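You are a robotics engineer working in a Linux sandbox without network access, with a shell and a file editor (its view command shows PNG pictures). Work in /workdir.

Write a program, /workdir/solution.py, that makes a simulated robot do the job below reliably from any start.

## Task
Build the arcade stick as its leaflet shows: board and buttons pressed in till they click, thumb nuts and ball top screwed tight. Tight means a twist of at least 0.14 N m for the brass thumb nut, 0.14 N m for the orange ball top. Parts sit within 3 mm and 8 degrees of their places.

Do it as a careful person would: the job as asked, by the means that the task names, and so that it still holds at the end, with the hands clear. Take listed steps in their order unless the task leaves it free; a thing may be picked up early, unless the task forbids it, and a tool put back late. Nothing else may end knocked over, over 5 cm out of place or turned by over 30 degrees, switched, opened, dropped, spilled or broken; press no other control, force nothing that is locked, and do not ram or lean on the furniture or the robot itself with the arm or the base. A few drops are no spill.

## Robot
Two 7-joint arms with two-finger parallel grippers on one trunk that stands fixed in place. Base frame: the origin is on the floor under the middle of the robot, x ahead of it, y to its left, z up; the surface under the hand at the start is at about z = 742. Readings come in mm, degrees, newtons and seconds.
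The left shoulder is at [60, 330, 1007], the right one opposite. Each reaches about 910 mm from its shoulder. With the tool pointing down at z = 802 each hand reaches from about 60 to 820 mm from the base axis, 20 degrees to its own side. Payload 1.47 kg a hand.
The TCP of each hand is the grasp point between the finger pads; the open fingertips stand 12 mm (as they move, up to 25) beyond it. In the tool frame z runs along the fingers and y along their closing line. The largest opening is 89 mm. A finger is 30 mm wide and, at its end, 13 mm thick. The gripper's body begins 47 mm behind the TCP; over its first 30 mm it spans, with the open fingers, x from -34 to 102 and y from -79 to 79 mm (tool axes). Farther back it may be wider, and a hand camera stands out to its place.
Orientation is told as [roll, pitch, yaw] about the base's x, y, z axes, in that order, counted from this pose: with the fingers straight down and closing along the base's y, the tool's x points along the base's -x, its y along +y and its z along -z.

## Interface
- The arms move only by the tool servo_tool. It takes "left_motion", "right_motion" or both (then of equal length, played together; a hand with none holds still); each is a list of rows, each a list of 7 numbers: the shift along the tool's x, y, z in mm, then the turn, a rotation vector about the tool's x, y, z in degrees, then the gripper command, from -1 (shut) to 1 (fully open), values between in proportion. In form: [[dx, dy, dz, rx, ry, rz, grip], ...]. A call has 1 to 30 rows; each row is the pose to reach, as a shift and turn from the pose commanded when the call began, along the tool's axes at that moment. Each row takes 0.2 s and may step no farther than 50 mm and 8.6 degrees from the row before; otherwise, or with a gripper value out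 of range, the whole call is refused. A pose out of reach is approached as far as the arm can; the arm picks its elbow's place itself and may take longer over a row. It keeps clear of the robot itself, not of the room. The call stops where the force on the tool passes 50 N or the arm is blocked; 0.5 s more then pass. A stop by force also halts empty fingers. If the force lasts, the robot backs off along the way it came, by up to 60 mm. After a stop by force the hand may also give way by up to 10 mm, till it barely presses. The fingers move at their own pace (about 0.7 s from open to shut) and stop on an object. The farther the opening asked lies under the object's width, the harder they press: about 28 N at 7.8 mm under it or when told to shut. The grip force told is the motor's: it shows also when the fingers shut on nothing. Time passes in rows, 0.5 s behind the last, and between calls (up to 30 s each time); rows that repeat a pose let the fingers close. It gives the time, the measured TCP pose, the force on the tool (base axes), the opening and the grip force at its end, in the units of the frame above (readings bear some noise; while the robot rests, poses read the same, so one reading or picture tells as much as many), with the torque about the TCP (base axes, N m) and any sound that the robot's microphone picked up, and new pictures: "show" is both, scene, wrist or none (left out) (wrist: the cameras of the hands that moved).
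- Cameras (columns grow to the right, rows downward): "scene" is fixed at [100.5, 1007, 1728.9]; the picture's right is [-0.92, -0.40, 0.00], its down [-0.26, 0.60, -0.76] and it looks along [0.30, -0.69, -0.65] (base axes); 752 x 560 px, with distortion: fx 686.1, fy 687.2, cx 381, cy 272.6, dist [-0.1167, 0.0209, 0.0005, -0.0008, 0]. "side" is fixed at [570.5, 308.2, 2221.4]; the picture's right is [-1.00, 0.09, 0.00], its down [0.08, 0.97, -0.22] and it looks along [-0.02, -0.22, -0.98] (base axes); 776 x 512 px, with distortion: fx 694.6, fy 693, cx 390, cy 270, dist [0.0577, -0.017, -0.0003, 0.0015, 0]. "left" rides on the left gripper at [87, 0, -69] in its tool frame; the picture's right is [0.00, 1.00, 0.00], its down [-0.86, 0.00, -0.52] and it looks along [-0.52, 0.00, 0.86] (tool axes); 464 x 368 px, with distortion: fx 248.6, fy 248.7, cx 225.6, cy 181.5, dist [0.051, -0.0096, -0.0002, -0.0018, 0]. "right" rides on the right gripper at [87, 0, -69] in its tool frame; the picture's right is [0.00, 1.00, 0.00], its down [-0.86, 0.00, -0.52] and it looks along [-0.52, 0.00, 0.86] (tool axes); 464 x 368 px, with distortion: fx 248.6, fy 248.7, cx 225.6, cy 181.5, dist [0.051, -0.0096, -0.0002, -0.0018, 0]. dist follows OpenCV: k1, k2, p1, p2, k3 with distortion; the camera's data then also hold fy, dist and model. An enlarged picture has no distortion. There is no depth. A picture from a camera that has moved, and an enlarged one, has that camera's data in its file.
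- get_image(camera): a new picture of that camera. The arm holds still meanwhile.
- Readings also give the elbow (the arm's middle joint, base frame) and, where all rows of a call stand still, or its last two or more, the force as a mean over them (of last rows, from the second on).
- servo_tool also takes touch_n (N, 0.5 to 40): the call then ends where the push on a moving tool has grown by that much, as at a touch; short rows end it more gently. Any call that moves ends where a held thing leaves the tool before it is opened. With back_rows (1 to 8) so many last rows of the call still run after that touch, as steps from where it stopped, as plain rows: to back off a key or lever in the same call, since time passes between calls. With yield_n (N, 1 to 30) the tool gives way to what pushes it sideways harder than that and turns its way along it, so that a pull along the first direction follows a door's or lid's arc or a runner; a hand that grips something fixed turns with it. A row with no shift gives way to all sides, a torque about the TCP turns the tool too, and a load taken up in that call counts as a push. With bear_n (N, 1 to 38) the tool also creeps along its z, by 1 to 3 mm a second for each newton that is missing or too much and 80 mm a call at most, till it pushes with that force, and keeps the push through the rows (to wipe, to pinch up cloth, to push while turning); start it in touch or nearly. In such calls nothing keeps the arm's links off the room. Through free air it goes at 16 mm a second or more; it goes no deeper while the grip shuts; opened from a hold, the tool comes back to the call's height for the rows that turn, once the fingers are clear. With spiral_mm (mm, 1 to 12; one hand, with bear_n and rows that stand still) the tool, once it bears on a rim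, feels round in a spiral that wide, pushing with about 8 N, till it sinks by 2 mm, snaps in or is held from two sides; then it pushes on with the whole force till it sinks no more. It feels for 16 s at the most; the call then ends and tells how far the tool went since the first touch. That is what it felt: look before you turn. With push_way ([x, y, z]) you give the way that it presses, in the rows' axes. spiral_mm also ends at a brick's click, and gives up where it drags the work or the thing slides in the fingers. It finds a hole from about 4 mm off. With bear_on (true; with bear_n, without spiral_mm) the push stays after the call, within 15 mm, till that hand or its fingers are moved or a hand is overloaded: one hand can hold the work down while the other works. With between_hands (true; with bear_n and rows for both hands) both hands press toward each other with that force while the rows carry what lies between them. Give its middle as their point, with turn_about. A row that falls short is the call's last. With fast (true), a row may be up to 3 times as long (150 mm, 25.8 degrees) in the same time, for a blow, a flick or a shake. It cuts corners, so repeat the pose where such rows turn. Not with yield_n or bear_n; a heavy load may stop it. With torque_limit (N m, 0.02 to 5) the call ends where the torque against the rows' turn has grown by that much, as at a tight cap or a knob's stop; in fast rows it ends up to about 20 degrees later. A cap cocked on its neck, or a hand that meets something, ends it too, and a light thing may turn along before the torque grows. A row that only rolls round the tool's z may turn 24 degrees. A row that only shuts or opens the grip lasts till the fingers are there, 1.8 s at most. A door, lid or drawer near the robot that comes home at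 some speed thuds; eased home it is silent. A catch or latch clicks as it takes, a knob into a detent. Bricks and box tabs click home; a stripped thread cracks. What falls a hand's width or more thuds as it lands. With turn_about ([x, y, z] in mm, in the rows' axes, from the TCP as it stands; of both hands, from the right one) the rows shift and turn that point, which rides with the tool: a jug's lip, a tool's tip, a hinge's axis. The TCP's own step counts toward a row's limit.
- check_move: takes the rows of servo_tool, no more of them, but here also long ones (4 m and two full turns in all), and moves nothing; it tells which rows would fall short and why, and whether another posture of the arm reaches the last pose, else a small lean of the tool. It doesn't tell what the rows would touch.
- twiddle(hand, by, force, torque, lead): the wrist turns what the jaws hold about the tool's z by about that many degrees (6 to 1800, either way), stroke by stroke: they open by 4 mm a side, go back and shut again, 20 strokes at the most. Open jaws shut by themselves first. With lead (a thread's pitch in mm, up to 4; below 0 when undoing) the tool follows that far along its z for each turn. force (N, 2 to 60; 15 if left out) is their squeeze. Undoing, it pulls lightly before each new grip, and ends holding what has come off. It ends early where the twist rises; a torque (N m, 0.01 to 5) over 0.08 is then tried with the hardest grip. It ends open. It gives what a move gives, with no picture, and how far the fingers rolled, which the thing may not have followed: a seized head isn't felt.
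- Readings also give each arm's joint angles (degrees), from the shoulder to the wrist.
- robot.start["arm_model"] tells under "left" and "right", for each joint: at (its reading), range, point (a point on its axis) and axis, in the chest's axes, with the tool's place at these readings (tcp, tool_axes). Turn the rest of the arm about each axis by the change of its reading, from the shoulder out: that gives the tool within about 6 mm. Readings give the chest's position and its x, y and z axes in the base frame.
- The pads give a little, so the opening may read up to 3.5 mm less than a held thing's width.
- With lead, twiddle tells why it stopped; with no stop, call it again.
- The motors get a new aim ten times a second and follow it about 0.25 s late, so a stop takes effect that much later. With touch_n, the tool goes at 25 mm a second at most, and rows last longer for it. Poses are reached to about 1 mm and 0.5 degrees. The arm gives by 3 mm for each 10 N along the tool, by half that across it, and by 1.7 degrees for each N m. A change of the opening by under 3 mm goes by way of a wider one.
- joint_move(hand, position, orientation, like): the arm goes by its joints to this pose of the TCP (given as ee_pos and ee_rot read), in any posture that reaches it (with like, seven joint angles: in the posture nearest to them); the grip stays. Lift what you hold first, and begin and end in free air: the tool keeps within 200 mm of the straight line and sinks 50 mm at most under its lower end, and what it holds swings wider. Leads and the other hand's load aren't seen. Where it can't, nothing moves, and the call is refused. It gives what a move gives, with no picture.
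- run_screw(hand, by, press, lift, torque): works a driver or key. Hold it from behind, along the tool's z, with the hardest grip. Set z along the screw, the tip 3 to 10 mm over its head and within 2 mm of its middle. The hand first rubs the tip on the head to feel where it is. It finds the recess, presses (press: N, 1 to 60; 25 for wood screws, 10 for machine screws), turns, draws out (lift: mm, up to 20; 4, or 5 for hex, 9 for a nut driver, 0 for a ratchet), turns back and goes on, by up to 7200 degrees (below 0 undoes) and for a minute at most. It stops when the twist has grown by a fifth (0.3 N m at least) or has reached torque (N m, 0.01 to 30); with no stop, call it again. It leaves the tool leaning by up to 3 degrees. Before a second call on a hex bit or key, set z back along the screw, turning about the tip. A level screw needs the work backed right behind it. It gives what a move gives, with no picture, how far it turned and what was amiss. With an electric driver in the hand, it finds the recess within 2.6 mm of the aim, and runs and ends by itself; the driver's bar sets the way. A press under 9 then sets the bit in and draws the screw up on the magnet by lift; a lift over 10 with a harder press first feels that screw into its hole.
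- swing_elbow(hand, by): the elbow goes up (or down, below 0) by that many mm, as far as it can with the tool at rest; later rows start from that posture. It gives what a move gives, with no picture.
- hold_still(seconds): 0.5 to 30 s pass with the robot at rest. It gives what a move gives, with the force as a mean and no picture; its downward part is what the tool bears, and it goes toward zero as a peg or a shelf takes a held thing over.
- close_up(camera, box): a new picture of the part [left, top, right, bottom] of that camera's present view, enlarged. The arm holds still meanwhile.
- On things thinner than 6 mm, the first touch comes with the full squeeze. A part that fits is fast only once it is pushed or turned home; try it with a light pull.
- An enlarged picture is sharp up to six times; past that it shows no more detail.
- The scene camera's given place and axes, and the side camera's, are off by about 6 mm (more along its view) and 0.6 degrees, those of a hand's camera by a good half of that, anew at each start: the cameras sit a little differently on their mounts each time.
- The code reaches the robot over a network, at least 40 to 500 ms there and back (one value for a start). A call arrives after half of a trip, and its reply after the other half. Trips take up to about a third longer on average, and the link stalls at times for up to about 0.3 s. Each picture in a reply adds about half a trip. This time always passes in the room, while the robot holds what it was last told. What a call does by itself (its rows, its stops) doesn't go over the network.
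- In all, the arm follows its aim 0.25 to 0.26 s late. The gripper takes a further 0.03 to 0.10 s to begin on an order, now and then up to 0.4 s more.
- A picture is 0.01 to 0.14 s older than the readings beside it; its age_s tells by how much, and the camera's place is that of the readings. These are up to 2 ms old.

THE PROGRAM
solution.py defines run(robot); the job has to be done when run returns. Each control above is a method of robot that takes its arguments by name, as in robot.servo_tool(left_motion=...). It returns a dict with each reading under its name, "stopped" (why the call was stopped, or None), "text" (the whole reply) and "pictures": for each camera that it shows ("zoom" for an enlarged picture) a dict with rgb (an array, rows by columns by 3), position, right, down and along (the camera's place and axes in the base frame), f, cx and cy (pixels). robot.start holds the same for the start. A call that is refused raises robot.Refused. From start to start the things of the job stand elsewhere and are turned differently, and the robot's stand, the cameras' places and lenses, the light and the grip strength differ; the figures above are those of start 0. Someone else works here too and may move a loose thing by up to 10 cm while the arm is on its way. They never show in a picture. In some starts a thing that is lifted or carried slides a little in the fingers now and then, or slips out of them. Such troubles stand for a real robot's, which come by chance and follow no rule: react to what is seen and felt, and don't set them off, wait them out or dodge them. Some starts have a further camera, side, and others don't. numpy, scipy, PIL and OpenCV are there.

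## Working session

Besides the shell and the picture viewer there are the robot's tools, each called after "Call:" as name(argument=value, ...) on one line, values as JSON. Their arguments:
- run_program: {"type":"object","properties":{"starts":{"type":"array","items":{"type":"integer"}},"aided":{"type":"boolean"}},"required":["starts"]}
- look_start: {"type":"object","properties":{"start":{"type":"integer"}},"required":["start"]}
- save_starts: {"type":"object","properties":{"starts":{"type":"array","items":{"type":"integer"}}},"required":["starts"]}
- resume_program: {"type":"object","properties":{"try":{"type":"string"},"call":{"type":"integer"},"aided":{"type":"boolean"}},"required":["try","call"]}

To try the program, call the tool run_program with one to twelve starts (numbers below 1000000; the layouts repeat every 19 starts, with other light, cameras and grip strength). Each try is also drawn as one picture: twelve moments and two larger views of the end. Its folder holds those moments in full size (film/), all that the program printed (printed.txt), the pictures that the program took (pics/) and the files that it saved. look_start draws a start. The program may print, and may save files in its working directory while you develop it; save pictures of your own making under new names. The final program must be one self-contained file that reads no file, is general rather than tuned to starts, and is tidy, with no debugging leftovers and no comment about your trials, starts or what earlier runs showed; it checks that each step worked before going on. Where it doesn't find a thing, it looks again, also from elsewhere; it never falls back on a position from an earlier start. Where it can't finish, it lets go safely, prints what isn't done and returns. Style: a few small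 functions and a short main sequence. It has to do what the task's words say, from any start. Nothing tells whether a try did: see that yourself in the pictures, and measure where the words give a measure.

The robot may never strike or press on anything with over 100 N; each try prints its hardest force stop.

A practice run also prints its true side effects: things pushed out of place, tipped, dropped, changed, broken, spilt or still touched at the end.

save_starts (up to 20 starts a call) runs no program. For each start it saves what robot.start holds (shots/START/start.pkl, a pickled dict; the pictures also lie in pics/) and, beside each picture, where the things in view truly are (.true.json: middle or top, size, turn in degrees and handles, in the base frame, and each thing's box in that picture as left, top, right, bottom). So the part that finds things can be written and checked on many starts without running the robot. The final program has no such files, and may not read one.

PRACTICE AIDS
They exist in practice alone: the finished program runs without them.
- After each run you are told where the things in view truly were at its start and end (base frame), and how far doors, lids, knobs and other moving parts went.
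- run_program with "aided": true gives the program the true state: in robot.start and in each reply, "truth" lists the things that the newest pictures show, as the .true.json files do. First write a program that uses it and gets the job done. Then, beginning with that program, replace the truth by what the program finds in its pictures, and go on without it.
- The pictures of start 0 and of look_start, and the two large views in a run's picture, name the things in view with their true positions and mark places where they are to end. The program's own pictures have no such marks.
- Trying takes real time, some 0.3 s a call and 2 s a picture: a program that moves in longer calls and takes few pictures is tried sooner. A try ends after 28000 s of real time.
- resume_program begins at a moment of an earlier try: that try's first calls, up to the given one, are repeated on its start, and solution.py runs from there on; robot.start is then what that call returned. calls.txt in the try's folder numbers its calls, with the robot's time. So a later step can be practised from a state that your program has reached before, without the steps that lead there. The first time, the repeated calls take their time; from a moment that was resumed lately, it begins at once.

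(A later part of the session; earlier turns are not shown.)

```bash
cd /workdir && cat src/c_pictures.py src/d_bench.py
```

```text
# ---------------------------------------------------------------- pictures

def white_balance(rgb):
    """Gains for red, green and blue that give the bench's mat the same colour in each camera."""
    pixels = rgb.reshape(-1, 3).astype(float)
    red, green, blue = pixels.T + 8
    mat = pixels[(blue > 1.04 * red) & (blue < 1.6 * red) & (green > 1.06 * red) & (green > 90)]
    gains = (146, 172, 183) / np.median(mat, axis=0) if len(mat) else np.ones(3)
    return gains / gains[1]


class View:
    """An undistorted picture from a hand's camera."""

    def __init__(self, picture, arm):
        self.rgb = np.float32(picture["rgb"] * arm.gains)
        self.f, self.centre = picture["f"], np.array([picture["cx"], picture["cy"]]) - 0.5
        self.arm, self.tool, self.opening = arm, arm.pose, arm.opening

    @property
    def camera(self):
        return self.tool @ self.arm.mount

    @property
    def eye(self):
        return self.camera[:3, 3]

    def project(self, points):
        local = carry(inv(self.camera), points)
        return self.centre + self.f * local[..., :2] / np.maximum(local[..., 2:], 1)

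    def sample(self, image, points):
        return cv2.remap(image, np.float32(self.project(points[None, :, :3])), None, cv2.INTER_LINEAR)[0]

    @cached_property
    def clear(self):
        """1 where the picture isn't hidden by the fingers."""
        mask, tip = np.zeros(self.rgb.shape[:2], np.uint8), fingertip(self.opening)
        mask[3:-3, 3:-3] = 1
        for side in (-1, 1):
            for near, far, back, front in [(-1, 7, 40, -1), (-1, 15, 40, 8), (-6, 30, 90, 34)]:
                corners = [(x, side * (self.opening / 2 + y), tip - z)
                           for x in (-16, 16) for y in (near, far) for z in (back, front)]
                cv2.fillConvexPoly(mask, cv2.convexHull(np.int32(self.project(carry(self.tool, corners)))), 0)
        return np.float32(mask)

    def coloured(self, colour):
        hsv = cv2.cvtColor(cv2.GaussianBlur(self.rgb, None, 0.7), cv2.COLOR_RGB2HSV)
        hsv[..., 0] = (hsv[..., 0] + 60) % 360 - 60
        return np.float32(np.all((hsv >= COLOURS[colour][::2]) & (hsv <= COLOURS[colour][1::2]), axis=2))

    def outline(self, shape, pose, floor=0.0):
        """The shape's edges above the floor that this picture shows, in the shape's own frame."""
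        edges = shape.outline(carry(inv(pose), self.eye))
        points = carry(pose, edges[:, :3])
        return edges[(self.sample(self.clear, points) > 0.9) & (points[:, 2] > floor)]

    def find_edges(self, edges, reach):
        """For each edge point: the nearest sharp change of colour across it, within the reach in mm.

        Gives its pixel, the normal, whether there is one, and the reach in pixels."""
        reach = max(2, round(reach * self.f / norm(edges[:, :3].mean(0) - self.eye)))
        at = self.project(edges[:, :3])
        along = self.project(edges[:, :3] + 0.1 * edges[:, 3:]) - at
        along /= norm(along, axis=1, keepdims=True) + 1e-9
        normal, steps = along[:, ::-1] * [1, -1], np.arange(-reach - 1, reach + 1.01, 0.5)
        grid = at[:, None] + steps[:, None] * normal[:, None]
        profile = sum(cv2.remap(self.rgb, np.float32(grid + side * along[:, None]), None, cv2.INTER_LINEAR,
                                borderMode=cv2.BORDER_REPLICATE) for side in (-1, 0, 1)) / 3
        slope, steps = norm(profile[:, 2:] - profile[:, :-2], axis=2), steps[1:-1]
        best = (np.sqrt(slope) * np.exp(-0.4 * (steps / reach) ** 2))[:, 1:-1].argmax(1) + 1
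        before, peak, after = (slope[np.arange(len(best)), best + k] for k in (-1, 0, 1))
        offset = steps[best] + 0.25 * np.clip((before - after) / np.minimum(before - 2 * peak + after, -1e-6), -2, 2)
        good = (peak > 6) & (peak >= before) & (peak >= after)
        return at + offset[:, None] * normal, normal, good, np.full(len(at), reach)


def fit_step(model, x, reach, stiffness):
    """Moves x so that the edges of model(x), a list of (view, edges), come onto the pictures' edges."""
    found = [view.find_edges(edges, reach) for view, edges in model(x)]
    pixels, normal, good, reach = map(np.concatenate, zip(*found))

    def misses(x):
        return ((np.vstack([view.project(edges[:, :3]) for view, edges in model(x)]) - pixels) * normal).sum(1)

    miss = misses(x)
    slope = np.array([misses(x + 0.01 * e) - miss for e in np.eye(len(x))]).T / 0.01
    step, spring = 0 * x, np.diag(stiffness)
    for width in np.geomspace(reach, np.maximum(0.5, reach / 5), 6):
        weighted = slope.T * good / (1 + ((miss + slope @ step) / width) ** 2)
        step = -np.linalg.solve(weighted @ slope + spring, weighted @ miss + spring @ x)
    return x + step, np.mean(good & (abs(miss + slope @ step) < 1.5))


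LEVEL = np.array([0.3, 0.3, 1e6, 1e6, 1e6, 0.3])
FREE = np.array([0.3, 0.3, 0.3, 0.05, 0.05, 0.05])


def fit_pose(views, part, guess, stiffness, reach, floor=0.0):
    """The pose near the guess at which the part matches the views, and the share of its edges that match."""
    def pose_at(x):
        return centred(nudged(guess, turn=x[3:]), part.middle, carry(guess, part.middle) + x[:3])

    x, quality = np.zeros(6), 0.0
    for reach in np.geomspace(reach, 0.3, 7):
        seen = [(view, view.outline(part.shape, pose_at(x), floor)) for view in views]
        seen = [(view, edges) for view, edges in seen if len(edges) > 10]
        if not seen:
            return guess, 0.0
        x, quality = fit_step(lambda x: [(view, placed(pose_at(x), edges)) for view, edges in seen], x, reach, stiffness)
    return pose_at(x), quality


def identify(views, part, guess, floor):
    """The part's pose near the guess, however it lies, and the share of its edges that match."""
    guesses = [guess, guess @ upright(0 * UP, 180)] if part is BOARD else [guess]
    if part.tumbles:
        middle = carry(guess, part.middle)
        guesses += [centred(pose, part.middle, middle) for pose in resting(part, [0], (0, 40, 90, 180))[::2 if part.period else 1]]
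    fits = [fit_pose(views, part, pose, FREE, 5, floor) for pose in guesses]
    pose, quality = max(fits, key=lambda fit: fit[1] * (1.1 if tilt_of(fit[0]) < 8 else 1))
    if tilt_of(pose) < 8:
        pose = centred(upright(0 * UP, yaw_of(pose)), part.middle, carry(pose, part.middle))
        pose[2, 3] = next((TABLE + z for z in part.levels if abs(TABLE + z - pose[2, 3]) < 2), pose[2, 3])
        pose, quality = fit_pose(views, part, pose, LEVEL, 1, floor)
    for colour, spots in part.spots.items():
        share = np.mean([view.sample(view.coloured(colour), placed(pose, spots)) for view in views])
        quality *= min(1, share / 0.25)
    return pose, quality


# ---------------------------------------------------------------- the map of the bench

CELL = 2.0
GRID = np.stack(np.mgrid[160:900:CELL, -640:580:CELL, TABLE:TABLE + 1], -1)[:, :, 0]


def cell_of(points):
    cells = np.round((np.asarray(points)[..., :2] - GRID[0, 0, :2]) / CELL).astype(int)
    return tuple(np.moveaxis(np.clip(cells, 0, np.array(GRID.shape[:2]) - 1), -1, 0))


def hand_points(opening):
    """Points on the outside of the fingers, the gripper, its camera and the wrist, in the tool's frame."""
    tip, y = fingertip(opening), opening / 2
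    half = [(x, y + out, tip - back) for x in np.arange(-15, 16, 5) for out, back in [(0, 0), (6, 0), (13, 10), (28, 34)]]
    half += [(x, y, -47) for x in (-34, 0, 34) for y in (0, 40, 79)] + [(x, 25, -47) for x in (70, 102)]
    half += [(x, y, z) for x, y in [(-50, 0), (-35, 35), (0, 50), (35, 35)] for z in (-120, -180, -240)]
    return np.vstack([half, np.multiply(half, (1, -1, 1))])


class BenchMap:
    """Edges, colours and heights over the bench, from views that overlap."""

    def __init__(self, views):
        self.views = views
        self.edges, self.colours, self.masks = (lru_cache(32)(f) for f in (self.edges, self.colours, self.masks))

    def slices(self, images, z):
        """The images as they fall on the level z, each with a mask of the cells that it shows."""
        corners = np.float32([(-20, -20), (-20, 20), (20, -20), (20, 20)])
        for view, image in zip(self.views, images):
            cells = corners + np.float32(cell_of(view.eye)[::-1])
            pixels = view.project(np.c_[GRID[0, 0, :2] + CELL * cells[:, ::-1], [TABLE + z] * 4])
            warp = cv2.getPerspectiveTransform(np.float32(pixels), cells)
            yield [cv2.warpPerspective(layer, warp, GRID.shape[1::-1]) for layer in (image, view.clear)]

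    def masks(self, colour):
        return [np.uint8(255 * view.coloured(colour)) for view in self.views]

    def colours(self, colour, z):
        """The share of the views in which each cell has the colour."""
        total, count = 0, 0.5
        for layer, seen in self.slices(self.masks(colour), z):
            total, count = total + seen * layer / 255, count + seen
        return total / count

    def edges(self, z):
        """For four directions, the share of the views in which each cell has an edge."""
        total, count = 0, 0.5
        for layer, seen in self.slices([view.rgb for view in self.views], z):
            seen, dx, dy = cv2.erode(seen, None), cv2.Sobel(layer, -1, 0, 1), cv2.Sobel(layer, -1, 1, 0)
            across = np.sqrt([cv2.transform(d * d, np.ones((1, 3))) for d in (dy, 0.7 * (dy - dx), dx, 0.7 * (dy + dx))])
            total, count = total + seen * np.clip((across - 0.6 * across[[2, 3, 0, 1]]) / 90, 0, 1), count + seen
        return total / count

    def match(self, part, pose):
        """How well the part, shifted from this pose to each cell, matches the views."""
        def mean(points, layer):
            total = np.zeros(GRID.shape[:2], np.float32)
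            for k, (x, y, z) in enumerate(points[:, :3]):
                shift = np.float32([[1, 0, -round(y / CELL)], [0, 1, -round(x / CELL)]])
                total += cv2.warpAffine(layer(k, 4 * round(z / 4)), shift, total.shape[::-1], flags=cv2.INTER_NEAREST)
            return total / len(points)

        edges = placed(pose, part.shape.outline(carry(inv(pose), 500 * UP)))
        edges = edges[abs(edges[:, 5]) < 0.8]
        edges = edges[::len(edges) // 80 + 1]
        bins = np.round(np.degrees(np.arctan2(edges[:, 4], edges[:, 3])) / 45).astype(int) % 4
        score = mean(edges, lambda k, z: self.edges(z)[bins[k]])
        for colour, spots in part.spots.items():
            score *= mean(placed(pose, spots), lambda k, z: self.colours(colour, z))
        return score

    def search(self, part, poses, count):
        """The best matches of the part in any of the poses, with their scores."""
        best, which, found = 0, 0, []
        for k, pose in enumerate(poses):
            score = self.match(part, pose) * (1 if tilt_of(pose) < 1 else 0.85)
            best, which = np.maximum(best, score), np.where(score > best, k, which)
        for _ in range(count):
            cell = np.unravel_index(best.argmax(), best.shape)
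            found.append((nudged(poses[which[cell]], GRID[cell]), best[cell]))
            best[norm(GRID - GRID[cell], axis=2) < part.radius + 12] = 0
        return found

    @cached_property
    def heights(self):
        """Over each cell, the lowest level through which the bare mat or the tray is seen."""
        heights = np.full(GRID.shape[:2], 300, np.float32)
        mat = [cv2.morphologyEx(mask, cv2.MORPH_OPEN, np.ones((3, 3))) for mask in self.masks("mat")]
        wood = [cv2.morphologyEx(mask, cv2.MORPH_OPEN, np.ones((7, 7))) for mask in self.masks("wood")]
        for z in (230, 180, 140, 110, 90, 70, 55, 42, 32, 24, 16, TRAY, 0):
            bare = np.maximum(mat, wood) if z else mat
            heights[sum(seen * layer for layer, seen in self.slices(bare, z)) > 400] = z
        return heights

    def stamp(self, part, pose, height, margin=0.0):
        """Sets the height of the cells that the part covers."""
        mask = np.ones(GRID.shape[:2], np.uint8)
        cv2.fillConvexPoly(mask, cv2.convexHull(np.int32(cell_of(part.shape.hull(pose))[::-1]).T.copy()), 0)
        self.heights[CELL * ndimage.distance_transform_edt(mask) <= margin] = height

    def crowding(self, tools, opening):
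        """For each pose of the tool, how much the hand would meet what stands on the bench, or come near it."""
        points = np.array([carry(tool, hand_points(width)) for tool, width in zip(tools, np.broadcast_to(opening, len(tools)))])
        cost = 0
        for size, weight in [(3, 1.0), (9, 0.15)]:
            tops = ndimage.maximum_filter(self.heights, size)[cell_of(points)]
            cost += weight * np.clip(TABLE + tops + size - points[..., 2], 0, 25).sum(1, where=tops > 0)
        return cost
```

```bash
cd /workdir && cat src/e_arms.py
```

```text
# ---------------------------------------------------------------- the arms

TRAVEL = TABLE + 150
WRIST = (0, 0, -247)


class Setback(Exception):
    """Something didn't work, and may be tried again."""


class Rig:
    """The robot, with its latest readings and a count of the clicks that it has heard."""

    def __init__(self, robot):
        self.robot, self.reply, self.clicks = robot, robot.start, 0

    def call(self, control, **arguments):
        self.reply = self.ask(control, **arguments)
        return self.reply

    def ask(self, control, **arguments):
        try:
            reply = getattr(self.robot, control)(**arguments)
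        except self.robot.Refused as refusal:
            raise Setback(f"{control} was refused: {refusal}")
        self.clicks += any(sound in str(reply.get("heard")) for sound in ("snap", "click"))
        return reply


class Arm:
    def __init__(self, rig, name):
        start = rig.robot.start
        self.rig, self.name, self.side, self.grip = rig, name, 1 if name == "left" else -1, 1.0
        self.shoulder = np.add(start["chest position"], start["arm_model"][name]["point"][0])
        self.lens = lens = start["pictures"][name]
        camera = frame(lens["position"])
        camera[:3, :3] = np.array([lens["right"], lens["down"], lens["along"]]).T
        self.mount, self.gains = inv(self.pose) @ nudged(camera), white_balance(lens["rgb"])

    def read(self, key):
        return np.array(self.rig.reply[f"{self.name}_{key}"], float)

    @property
    def pose(self):
        return tool_pose(self.read("ee_pos"), *self.read("ee_rot")[::-1])

    @property
    def opening(self):
        return float(self.read("opening"))

    def bearing(self, point):
        x, y, _ = point - self.shoulder
        return np.degrees(np.arctan2(y, x))

    def winding(self, tool):
        """How far the wrist is wound in this pose, from 0 to 360 degrees. It can't turn through 0."""
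        return self.side * (heading_of(tool) - self.bearing(carry(tool, WRIST))) % 360

    def wound(self, tcp, winding):
        return tool_pose(tcp, self.bearing(tcp) + self.side * winding)

    def strain(self, tool):
        """A cost that grows as the pose, or the one over it, nears the arm's limits."""
        wrist = carry(raised(tool, max(0, TRAVEL - tool[2, 3])), WRIST) - self.shoulder
        stretch = np.hypot(norm(np.cross(wrist, tool[:3, 2])) - 76, wrist @ tool[:3, 2])
        winding = self.winding(tool)
        beyond = np.array([(stretch - 600) / 40, (50 - winding) / 32, (winding - 270) / 60, (250 - norm(wrist[:2])) / 100,
                           (190 - wrist[0]) / 80]).clip(0)
        return np.inf if beyond.max() > 1 else 25 * beyond @ beyond + abs(winding - 100) / 30

    def route(self, start, goal):
        """Up to the travelling height, across the way round that the wrist allows, and down."""
        ends = [raised(pose, max(0, TRAVEL - pose[2, 3])) for pose in (start, goal)]
        windings = [self.winding(start), self.winding(goal)]
        if np.allclose(start, self.pose):
            joint = 180 + self.read("joint angles")[6]
            windings[0] = joint + wrap(windings[0] - joint)
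        turn = self.side * (windings[1] - windings[0]) + self.bearing(carry(goal, WRIST)) - self.bearing(carry(start, WRIST))
        lean = turn_of(inv(nudged(start, turn=turn * UP)) @ goal)
        across = [nudged(ends[0], share * (ends[1] - ends[0])[:3, 3], share * turn * UP) @ frame(turn=share * lean)
                  for share in (1 / 3, 2 / 3, 1)]
        return [ends[0], *across, goal]

    def motion(self, poses):
        rows = [inv(self.pose) @ pose for pose in poses]
        return {self.name + "_motion": [np.r_[row[:3, 3], turn_of(row), self.grip].tolist() for row in rows]}

    def can_visit(self, *goals):
        poses = sum((self.route(a, b) for a, b in zip([self.pose, *goals], goals)), [])
        return "every row is in reach" in self.rig.ask("check_move", **self.motion(poses))["text"]

    def play(self, poses, **options):
        return self.rig.call("servo_tool", **self.motion(poses), **options)["stopped"]

    def move(self, *poses, step=45.0, **options):
        """Moves through the poses; gives the reason if it was stopped."""
        while poses:
            path = glide(self.pose, poses, step)
            path, poses = path[:20], path[20:]
            stopped = self.play(path if poses else path + path[-1:], **options)
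            if stopped:
                return stopped

    def is_at(self, pose):
        return norm((self.pose - pose)[:3, 3]) < 4 and norm(turn_of(inv(pose) @ self.pose)) < 3

    def travel(self, goal):
        *across, goal = self.route(self.pose, goal)
        stopped = self.move(*across) or (not self.is_at(goal) and self.move(goal, step=20))
        if stopped or not self.is_at(goal):
            raise Setback(f"the {self.name} hand didn't get there: {stopped or 'out of reach'}")

    def park(self):
        """Goes out of the way, in an unwound posture."""
        pose = self.wound(self.shoulder + (290, self.side * 190, 0), 70)
        if not self.is_at(pose):
            self.move(*self.route(self.pose, pose))
        if not self.is_at(pose) or abs(self.read("joint angles")[2]) > 80:
            self.move(raised(self.pose, pose[2, 3] - self.pose[2, 3]))
            self.rig.call("joint_move", hand=self.name, position=pose[:3, 3].tolist(),
                          orientation=[0, 0, wrap(heading_of(pose))], like=[-30 + 10 * self.side, -25, 0, 135, 0, 70, -110])

    def settle(self, pose):
        """Comes down onto the pose in short steps, each of which takes out the sideways error of the last."""
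        for k in range(5, -1, -1):
            self.move(nudged(pose, 0.6 * k * UP + (k < 5) * 0.3 * (self.pose - pose)[:3, 3] * (1, 1, 0)), step=12, touch_n=8)
            if norm((self.pose - pose)[:2, 3]) < 0.35:
                break

    def lower(self, pose, force):
        """Goes straight down to the pose's height, or till it touches; gives how far above that it ends."""
        self.move(raised(self.pose, pose[2, 3] - self.pose[2, 3]), step=3, touch_n=force)
        return self.pose[2, 3] - pose[2, 3]

    def bear(self, force, **options):
        self.play([self.pose] * 6, bear_n=force, **options)

    def set_opening(self, width):
        self.grip = float(np.clip(2 * width / 88.8 - 1, -1, 1))

    def work_fingers(self, width):
        self.set_opening(width)
        self.play([self.pose])

    def let_go(self, by=8):
        self.work_fingers(self.opening + by)
        self.move(raised(self.pose, 25), step=8)

    def facing(self, point, distance, yaw, pitch=0.0):
        """The tool's pose from which its camera has the point in the middle of the picture."""
        return centred(tool_pose(point, yaw, pitch), carry(self.mount, distance * UP), point)

    def look(self, point=None, radius=np.inf):
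        """A picture of the whole view, or of the given radius round the point."""
        lens, size = self.lens, np.array(self.lens["rgb"].shape[1::-1])
        local = UP if point is None else carry(inv(self.pose @ self.mount), point)
        flat = local[:2] / local[2]
        middle = (lens["f"] * flat * (1 + lens["dist"][0] * flat @ flat) + [lens["cx"], lens["cy"]]) / size
        half = np.clip(lens["f"] * radius / local[2] / size[1], 1 / 12, 1 / 2)
        middle = np.clip(middle, half, 1 - half)
        box = np.round(np.r_[(middle - half) * size, (middle + half) * size]).astype(int).tolist()
        return View(self.rig.ask("close_up", camera=self.name, box=box)["pictures"]["zoom"], self)

    def look_at(self, part, pose):
        return self.look(carry(pose, part.middle), max(part.radius, part.height / 2) + 12)

    def calibrate(self, panel):
        """Fits the camera's place on the hand to views of the panel from many sides."""
        views, mount, x = [], self.mount, np.zeros(9)
        for distance, winding, pitch, spot, radius, aside in [
                (320, 60, 0, (0, 0), 130, 80), (320, 60, 0, (0, 0), 130, -80), (175, 60, 0, (-50, -15), 55, 0),
                (250, 140, 15, (-50, -15), 85, 0), (175, 230, 0, (-50, -15), 55, 0), (175, 230, 0, (20, -20), 55, 0),
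                (300, 230, 0, (0, 0), 130, -60)]:
            point = carry(panel, (*spot, 3))
            bearing = self.bearing(point)
            aim = carry(upright(point, bearing), (0, aside, 0))
            self.move(*self.route(self.pose, self.facing(aim, distance, bearing + self.side * winding, pitch)))
            views.append(self.look(point, radius))

        def pose_at(x):
            self.mount = mount @ frame(x[3:6], x[6:])
            return nudged(panel, (*x[:2], 0), x[2] * UP)

        for reach in (12, 10, 8, 6, 4, 3, 2, 1, 0.5, 0.3):
            pose = pose_at(x)
            seen = [(view, view.outline(PANEL.shape, pose)) for view in views if reach < 7 or view.f < 500]
            x, quality = fit_step(lambda x: [(view, placed(pose_at(x), edges)) for view, edges in seen if len(edges)],
                                  x, reach, np.r_[[0.1] * 6, [10] * 3])
        pose_at(x if quality > 0.5 else 0 * x)
        if quality <= 0.5:
            raise Setback(f"the {self.name} camera doesn't see the panel where it was")
        return pose_at(x)
```

```bash
cd /workdir && cat src/f_job.py
```

```text
# ---------------------------------------------------------------- grasps

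@dataclass(eq=False)
class Grasp:
    tool: np.ndarray
    width: float
    held: np.ndarray               # the part's pose in the tool's frame

    def tool_for(self, pose):
        return pose @ inv(self.held)

    @property
    def pitch(self):
        """The tool's pitch at which the part is upright."""
        return np.degrees(np.arctan2(self.held[0, 2], -self.held[2, 2]))


def panel_grasps(pose, pitch=45, depth=8):
    """The fingers are too wide for the holes, but with the tool pitched a corner of each goes into one."""
    for a, b in combinations(np.array(HOLES["red"] + HOLES["yellow"]), 2):
        width = norm(b - a) - 2 * np.sqrt(15 ** 2 - depth ** 2)
        for flip in (-90, 90):
            tool = tool_pose(0 * UP, np.degrees(np.arctan2(*(b - a)[::-1])) + flip, pitch)
            tool = centred(tool, (-15, 0, fingertip(width)), np.r_[(a + b) / 2, 3 - depth])
            yield Grasp(pose @ tool, width, inv(tool))


def grasps(part, pose):
    """The ways to take the part: from above or with a lean, and always square to its axis."""
    if part is PANEL:
        yield from panel_grasps(pose)
        return
    if 10 < tilt_of(pose) < 170:
        level = np.cross(UP, pose[:3, 2])
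        poses = [pose @ upright(0 * UP, np.degrees(np.arctan2(*(level @ pose[:3, :2])[::-1])) + turn) for turn in (-90, 90)]
    else:
        poses = [pose @ upright(0 * UP, turn) for turn in np.arange(0, 360, part.period or 15)]
    for pose, (turn, width), pitch in product(poses, part.grips, (0, -10, -20)):
        tool = tool_pose(0 * UP, heading_of(pose) + turn, pitch)
        tool = centred(tool, (fingertip(width) - part.bite) * UP, carry(pose, part.band * UP))
        yield Grasp(tool, width, inv(tool) @ pose)


# ---------------------------------------------------------------- the job

TWIST = 0.25


class Job:
    def __init__(self, robot):
        self.rig = Rig(robot)
        self.arms = [Arm(self.rig, "left"), Arm(self.rig, "right")]
        self.bench = self.case = self.lid = self.carrying = None
        self.found, self.missed, self.blocked, self.done = {}, [], [], []

    def use(self, arm):
        for other in self.arms:
            if other is not arm:
                other.park()
        return arm

    def seat(self, place):
        """The pose of a place that is given in the case's frame."""
        return (self.case if self.lid is None else raised(self.lid, -RIM)) @ frame(place)

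    # Finding things

    def scan(self):
        views = []
        stops = [(390, 450), (390, 250), (390, 50), (570, 50), (570, 250), (570, 450)]
        for arm in self.arms:
            self.use(arm).set_opening(0)
            for winding, route in [(38, stops), (200, stops[::-1])]:
                for x, y in route:
                    arm.move(*arm.route(arm.pose, arm.wound(np.array([x, arm.side * y, TABLE + 245]), winding)))
                    views.append(arm.look())
        return views

    def prepare(self):
        views = self.scan()
        panel = BenchMap(views).search(PANEL, resting(PANEL, [STAND], [0]), 1)[0][0]
        for arm in self.arms[::-1]:
            panel = self.use(arm).calibrate(panel)
        self.chart(views)

    def chart(self, views):
        """Maps the bench, and notes where the case and the parts that are left may be."""
        self.bench, self.found = BenchMap(views), {}
        left = Counter(part for part, _ in STEPS[len(self.done):])
        for part, count in [(CASE, 1), *left.items()]:
            poses = resting(part, part.levels + (LID,) * (self.lid is not None and part is not CASE), [0])
            poses += resting(part, [0], (40, 90, 180)) if part.tumbles else []
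            seats = [self.seat(place) for other, place in self.done if other is part]
            self.found[part] = [(pose, score) for pose, score in self.bench.search(part, poses, count + len(seats) + 3)
                                if all(norm((pose - seat)[:2, 3]) > 12 for seat in seats)]
            for pose, _ in self.found[part][:count]:
                self.bench.stamp(part, pose, pose[2, 3] - TABLE + part.height, 4)
        self.case = self.inspect(CASE, self.found[CASE][0][0])
        if self.done:
            self.bench.stamp(SLEEVE, self.seat((*SHAFT, 0)), 90, 6)

    def candidate(self, part):
        """The likeliest place of the part; one where it was missed before counts for less."""
        def rating(match):
            pose, score = match
            return score * 0.6 ** sum(other is part and norm((pose - at)[:2, 3]) < 15 for other, at in self.missed)

        if not self.found[part]:
            raise Setback(f"no {part.name} is in sight")
        self.found[part].sort(key=rating)
        return self.found[part].pop()[0]

    def go_to_best(self, options):
        """Of the options (cost, arm, poses to visit, ...), takes the cheapest that can be done to its first pose."""
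        for cost, arm, poses, *rest in sorted(options, key=lambda option: option[0])[:25]:
            if cost < np.inf and self.use(arm).can_visit(*poses):
                arm.travel(poses[0])
                return arm, *rest
        raise Setback("no hand can get there")

    def inspect(self, part, guess, floor=0.0, seat=None):
        """The part's pose near the guess, from close views from two sides."""
        middle, views = carry(guess, part.middle), []
        for _ in range(2):
            options = []
            for arm in self.arms:
                tools = [arm.facing(middle, 225 + 0.7 * part.radius, yaw, pitch) for yaw in ANY_TURN for pitch in (0, -20)
                         if all(abs(wrap(yaw - heading_of(view.tool))) > 55 for view in views)]
                for tool, crowding in zip(tools, self.bench.crowding(tools, 89)):
                    effort = norm((tool - arm.pose)[:3, 3]) / 20 + abs(arm.winding(tool) - arm.winding(arm.pose)) / 20
                    options.append((crowding + arm.strain(tool) + effort + 180 - tilt_of(tool), arm, [tool]))
                arm.set_opening(89)
            arm, = self.go_to_best(options)
            views.append(arm.look_at(part, guess))
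        pose, quality = identify(views, part, guess, floor)
        if quality < 0.3:
            self.missed.append((part, guess))
            raise Setback(f"the {part.name} isn't where it was expected")
        return pose

    # Taking and carrying

    def seat_tools(self, arm, part, grasp, seat):
        """The tool's poses that bring the held part to its place, with their strain, easiest first."""
        tools = [grasp.tool_for(seat @ upright(0 * UP, turn)) for turn in part.turns]
        return sorted([(arm.strain(tool), tool) for tool in tools], key=lambda option: option[0])

    def take(self, part, pose, seat):
        """Picks the part up; gives the arm, the grasp and whether it can go straight to its place."""
        self.bench.stamp(part, pose, TRAY if pose[2, 3] > TABLE + 5 else 0, 6)
        ways, options = list(grasps(part, pose)), []
        gap = 8 if part is PANEL else 14
        for grasp, cost in zip(ways, self.bench.crowding([way.tool for way in ways], [way.width + gap for way in ways])):
            cost += 100 * sum(norm((grasp.tool - tool)[:3] * (1, 1, 1, 0.03)) < 0.9 for tool in self.blocked)
            for arm in self.arms:
                strain, goal = self.seat_tools(arm, part, grasp, seat)[0]
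                if part is PANEL or abs(grasp.pitch) < 5:
                    options.append((cost + arm.strain(grasp.tool) + strain, arm, [raised(grasp.tool, 45), grasp.tool, goal], grasp, True))
                if part is not PANEL:
                    detour = 45 + max(0, abs(grasp.pitch - 20) - 40) + 180 - tilt_of(grasp.tool)
                    options.append((cost + arm.strain(grasp.tool) + detour, arm, [raised(grasp.tool, 45), grasp.tool], grasp, False))
        arm, grasp, direct = self.go_to_best(options)
        arm.work_fingers(grasp.width + gap)
        seen, quality = fit_pose([arm.look_at(part, pose)], part, pose, LEVEL, 3)
        if quality < 0.3 or norm((seen - pose)[:3, 3]) > 5:
            raise Setback(f"the {part.name} has moved")
        tool = nudged(grasp.tool, (seen - pose)[:3, 3])
        arm.settle(raised(tool, part.bite + min(12, part.height - part.band) + 4))
        short = arm.lower(tool, 4)
        if short > max(2.5, part.bite + 1):
            self.blocked.append(grasp.tool)
            raise Setback(f"something is in the way of the fingers at the {part.name}")
        if self.rig.reply["stopped"]:
            arm.move(raised(arm.pose, 0.3 + max(0, fingertip(grasp.width) - fingertip(arm.opening))))
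        arm.work_fingers(0)
        grasp.held = inv(arm.pose) @ seen
        self.carrying = arm, part, grasp
        arm.move(raised(arm.pose, 30), step=10)
        self.check_grasp()
        if part is PANEL:
            self.bench.stamp(part, pose, STAND)
        return direct

    def check_grasp(self):
        """Makes sure that the part is still in the fingers, and sees how it sits there."""
        arm, part, grasp = self.carrying
        if arm.opening < 3:
            raise Setback(f"the {part.name} has slipped out")
        guess = arm.pose @ grasp.held
        views = [arm.look_at(part, guess)]
        fits = [fit_pose(views, part, guess, LEVEL, 3), fit_pose(views, part, guess, FREE, 3), fit_pose(views, part, guess, FREE, 8)]
        pose, quality = max(fits, key=lambda fit: fit[1] + 0.1 * (fit is fits[0]))
        if quality < 0.3:
            raise Setback(f"the {part.name} isn't held as it should be")
        grasp.held = inv(arm.pose) @ pose

    def set_down(self):
        """Stands the held part, as upright as can be, on a free spot that both hands reach; gives its pose."""
        arm, part, grasp = self.carrying
        room = CELL * ndimage.distance_transform_edt(self.bench.heights == 0)[::10, ::10]
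        spots = GRID[::10, ::10].reshape(-1, 3)
        costs = 2 * (part.radius + 35 - room.ravel()).clip(0) + norm(spots - (520, 0, TABLE), axis=1) / 8
        options = []
        for k in costs.argsort()[:12]:
            tools = [tool_pose(spots[k], yaw, np.clip(grasp.pitch, -20, 60)) for yaw in ANY_TURN]
            tools = [centred(tool, carry(grasp.held, part.middle), spots[k]) for tool in tools]
            corners = [(x, 0, fingertip(arm.opening)) for x in (-15, 15)]
            drop = TABLE - np.vstack([part.shape.hull(tools[0] @ grasp.held), carry(tools[0], corners)])[:, 2].min()
            tools = [raised(tool, drop + 0.5) for tool in tools]
            for tool, crowding in zip(tools, self.bench.crowding(tools, arm.opening + 10)):
                options.append((costs[k] + crowding + arm.strain(tool), arm, [raised(tool, 15), tool], tool))
        _, tool = self.go_to_best(options)
        arm.lower(tool, 4)
        middle = carry(arm.pose @ grasp.held, part.middle)
        pose = upright((*middle[:2], TABLE), yaw_of(arm.pose @ grasp.held))
        self.release(10)
        return pose

    def release(self, by=8):
        self.carrying[0].let_go(by)
        self.carrying = None

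    # Putting together

    def insert(self, place):
        """Brings the held part into its place and lets it go."""
        arm, part, grasp = self.carrying
        entry, caught, free = part.depths
        hover = max(entry, 39 * (part is PANEL)) + 15
        self.go_to_best([(strain, arm, [raised(tool, hover), tool]) for strain, tool in self.seat_tools(arm, part, grasp, self.seat(place))])
        if self.lid is not None:
            lid, quality = fit_pose([arm.look()], PANEL, self.lid, LEVEL, 4)
            if quality < 0.4:
                raise Setback("the case has moved")
            self.lid = lid
        self.check_grasp()
        now, seat = arm.pose @ grasp.held, self.seat(place)
        turn = wrap(yaw_of(now) - yaw_of(seat))
        goal = grasp.tool_for(seat @ upright(0 * UP, 90 * round(turn / 90) if part.period else turn))
        if part is not PANEL and tilt_of(goal) < 165:
            raise Setback(f"the {part.name} has turned in the fingers")
        arm.settle(raised(goal, entry + 2))
        if arm.lower(raised(goal, free), 8 if part is BOARD else 5) + free > caught:
            arm.bear(8, spiral_mm=3, push_way=(-UP @ arm.pose[:3, :3]).tolist())
        self.release(12 if part is PANEL else 8)

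    def press(self, arm, part, pose, clicks):
        """Presses the part home with shut fingers till it clicks."""
        tool = arm.wound(carry(pose, (part.crown + fingertip(0)) * UP), arm.winding(arm.pose))
        if part is BOARD:
            tool = tool_pose(tool[:3, 3], heading_of(arm.pose) + wrap(yaw_of(pose) - heading_of(arm.pose), 180))
        for force in (10, 25):
            if self.rig.clicks == clicks:
                arm.set_opening(0)
                arm.travel(raised(tool, 10))
                arm.lower(raised(tool, -10), force)
        if self.rig.clicks == clicks:
            raise Setback(f"the {part.name} didn't click")

    def screw(self, arm, part, pose, seat):
        """Turns the part down its thread till it is seated and tight."""
        tight = False
        for _ in range(8):
            if tight and pose[2, 3] < seat[2, 3] + 1.5:
                return
            width = part.grips[0][1]
            tool = arm.wound(carry(pose, (part.band - part.bite + 1 + fingertip(width)) * UP), 170)
            arm.set_opening(width + 12)
            arm.travel(raised(tool, 35))
            arm.settle(raised(tool, 10))
            arm.lower(tool, 5)
            arm.work_fingers(0)
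            if tight:
                self.rig.call("twiddle", hand=arm.name, by=-240, force=40, lead=-part.lead)
                arm.work_fingers(0)
            arm.bear(3)
            for _ in range(2):
                reply = self.rig.call("twiddle", hand=arm.name, by=1440, force=15, lead=part.lead, torque=TWIST)
                tight = "rose to the torque" in reply["text"]
                if not tight:
                    break
            arm.set_opening(arm.opening)
            arm.let_go()
            pose = self.inspect(part, raised(pose, max(seat[2, 3] - pose[2, 3], -4 * part.lead)), TABLE + LID)
        raise Setback(f"the {part.name} doesn't come tight")

    def bring(self, part, place, guess):
        """Takes the part from near the guess to its place, and makes it fast there."""
        for _ in range(6):
            pose = self.inspect(part, guess)
            if part is PANEL and abs(wrap(yaw_of(pose) - yaw_of(self.case))) > 135:
                guess = self.turn_panel(pose)
            elif self.take(part, pose, self.seat(place)):
                arm, clicks = self.carrying[0], self.rig.clicks
                self.insert(place)
                guess = self.seat(place)
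                return self.fasten(arm, part, place, clicks)
            else:
                guess = self.set_down()
        raise Setback(f"the {part.name} can't be brought to its place")

    def turn_panel(self, pose):
        """Lays the panel crosswise on the case, since the wrist can't give it half a turn in one grasp."""
        crosswise = self.case @ upright((20, 0, RIM), np.copysign(90, wrap(yaw_of(pose) - yaw_of(self.case))))
        self.take(PANEL, pose, crosswise)
        self.insert((20, 0, RIM))
        return crosswise
```

```bash
cd /workdir && cat dev.py offl.py t4.py
```

```text
import pickle,time,json,glob,os
np.set_printoptions(suppress=True,linewidth=160,precision=2)
LOG=open('log.txt','w')
def log(*a): print(*a,file=LOG,flush=True)
def draw(v,E=None,s=1.0,text=None):
    im=cv2.resize(np.clip(v.rgb,0,255).astype(np.uint8),None,fx=s,fy=s,interpolation=cv2.INTER_CUBIC)
    if E is not None:
      for u,w in v.project(E[:,:3]):
        if abs(u)<3000 and abs(w)<3000: cv2.circle(im,(int(((u+.5)*s-.5)*16),int(((w+.5)*s-.5)*16)),12,(255,0,255),-1,cv2.LINE_AA,4)
    return im[...,::-1]
NK=[0]
def keep(name,v,shape=None,pose=None):
    NK[0]+=1; name=f'{NK[0]:03d}_{name}'
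    cv2.imwrite(name+'.jpg',draw(v,None if shape is None else placed(pose,v.outline(shape,pose))))
    d=dict(v.__dict__); d['rgb']=v.rgb.astype(np.uint8); d['pose']=pose; pickle.dump(d,open(name+'.pkl','wb'))
def truth(start):
    seen={}
    for f in glob.glob(f'/workdir/shots/{start%19}/pics/*.true.json'):
        for t in json.load(open(f))['things']: seen[(t['name'],tuple(t['centre']))]=t
    out={}
    for k,t in sorted(seen.items()): out.setdefault(t['name'],[]).append(upright([*t['centre'][:2],t['foot_top_z'][0]],t['yaw']))
    return out
def layout(robot):
    for s in range(19):
        if np.allclose(pickle.load(open(f'/workdir/shots/{s}/start.pkl','rb'))['left_ee_pos'],robot.start['left_ee_pos'],atol=1.5): return s
def P(pose): return f'{pose[:3,3].round(2)} yaw {yaw_of(pose):.1f} tilt {tilt_of(pose):.1f}'
def extra(r):
    import re
    return ' | '.join(l for l in r['text'].split('\n') if not re.match(r'(left|right)_|chest|t:|(left|right) joints',l))
def state(arm,tag=''):
    log(tag,f'[{time.time()-T0:.0f}] t',arm.rig.reply['t'],arm.tcp,arm.read('ee_rot'),'F',arm.read('force'),'T',arm.read('ft_torque'),'open',arm.opening,arm.read('grip_force'),extra(arm.rig.reply))
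def save_state(rig,**k):
    rig.robot,r=None,rig.robot
    pickle.dump(dict(arms={a.name:{x:y for x,y in a.__dict__.items() if x!='rig'} for a in (rig.left,rig.right)},**k),open('state.pkl','wb')); rig.robot=r
def load_state(robot,d):
    S=pickle.load(open(f'/workdir/runs/{d}/state.pkl','rb')); rig=Rig.__new__(Rig); rig.robot,rig.reply=robot,robot.start
    for n in ('left','right'):
        a=Arm.__new__(Arm); a.__dict__.update(S['arms'][n]); a.rig=rig; setattr(rig,n,a)
    if 'left_ee_pos' not in rig.reply: rig.call('hold_still',seconds=0.5)
    return rig,S
def pack(v):
    d=dict(v.__dict__); d['rgb']=cv2.imencode('.png',v.rgb.astype(np.uint8))[1]; return d
def unpack(d):
    v=View.__new__(View); v.__dict__.update(d); v.rgb=cv2.imdecode(d['rgb'],1).astype(np.float32); return v
T0=time.time()
import os,glob,types
os.makedirs('/tmp/w',exist_ok=True); os.chdir('/tmp/w')
for f in sorted(glob.glob('/workdir/src/*.py')): exec(compile(open(f).read(),f,'exec'))
exec(open('/workdir/dev.py').read())
os.chdir('/workdir')
def old(d,arm):
    v=View.__new__(View); v.rgb=np.float32(cv2.imdecode(d['rgb'],1)*arm.gains); v.f,v.centre,v.tool,v.opening,v.arm=d['f'],d['centre'],d['tool'],d['opening'],arm; return v
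def survey(s,cal=True):
    S=pickle.load(open(glob.glob(f'/workdir/runs/014_start{s}/survey.pkl')[0],'rb')); st=pickle.load(open(f'/workdir/shots/{s}/start.pkl','rb'))
    A={a:types.SimpleNamespace(mount=S['mounts' if cal else 'mounts0'][a],gains=white_balance(st['pictures'][a]['rgb'])) for a in ('left','right')}; S['arms']=A
    return S,[old(d,A[d['arm']]) for d in S['views'] if d['box']==(0,0,1,1)]
NAMES={'thumb nut':'brass thumb nut','red button':'red arcade button','yellow button':'yellow arcade button','green button':'green arcade button','sleeve':'orange shaft sleeve','dust washer':'black dust washer','board':'green encoder board','lever unit':'lever unit','top panel':'top panel','case':'arcade stick case'}
def rate(M,T,parts):
    o=''
    for part,n in parts:
        t=time.time(); F=M.search(part,resting(part,part.levels[:1 if part is PANEL else 9],[0])+(resting(part,[0],(40,90,180)) if part is NUT else []),n+1); o+=f' {part.name[:5]}'+(f'({time.time()-t:.0f}s)' if time.time()-t>3 else '')
        for k,(p,q) in enumerate(F):
            tr=T.get(NAMES.get(part.name)); ok='' if tr is None else '+' if any(norm((p-x)[:2,3])<9 and (not part.period or abs(wrap(yaw_of(p)-yaw_of(x),part.period))<8) for x in tr) else '-'
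            o+=(' |' if k==n else ' ')+f'{q*100:.0f}{ok}'
    return o
ALL=[(CASE,1),(LEVER,1),(BOARD,1),(NUT,4),*[(b,2) for b in BUTTONS.values()],(SLEEVE,1),(WASHER,1),(BALL,1)]
exec(open('/workdir/offl.py').read())
import sys
for s in map(int,sys.argv[1:]):
    S,V=survey(s,False); T=truth(s); o=rate(BenchMap(V),T,[(PANEL,1)])
    S,V=survey(s); M=BenchMap(V); print(s,o,rate(M,T,ALL),[a.gains.round(2) for a in S['arms'].values()],flush=True)
    cv2.imwrite(f'v/h{s}.png',cv2.applyColorMap(np.uint8(np.sqrt(M.heights/300)*255),cv2.COLORMAP_TURBO)[::-1,::-1])
```

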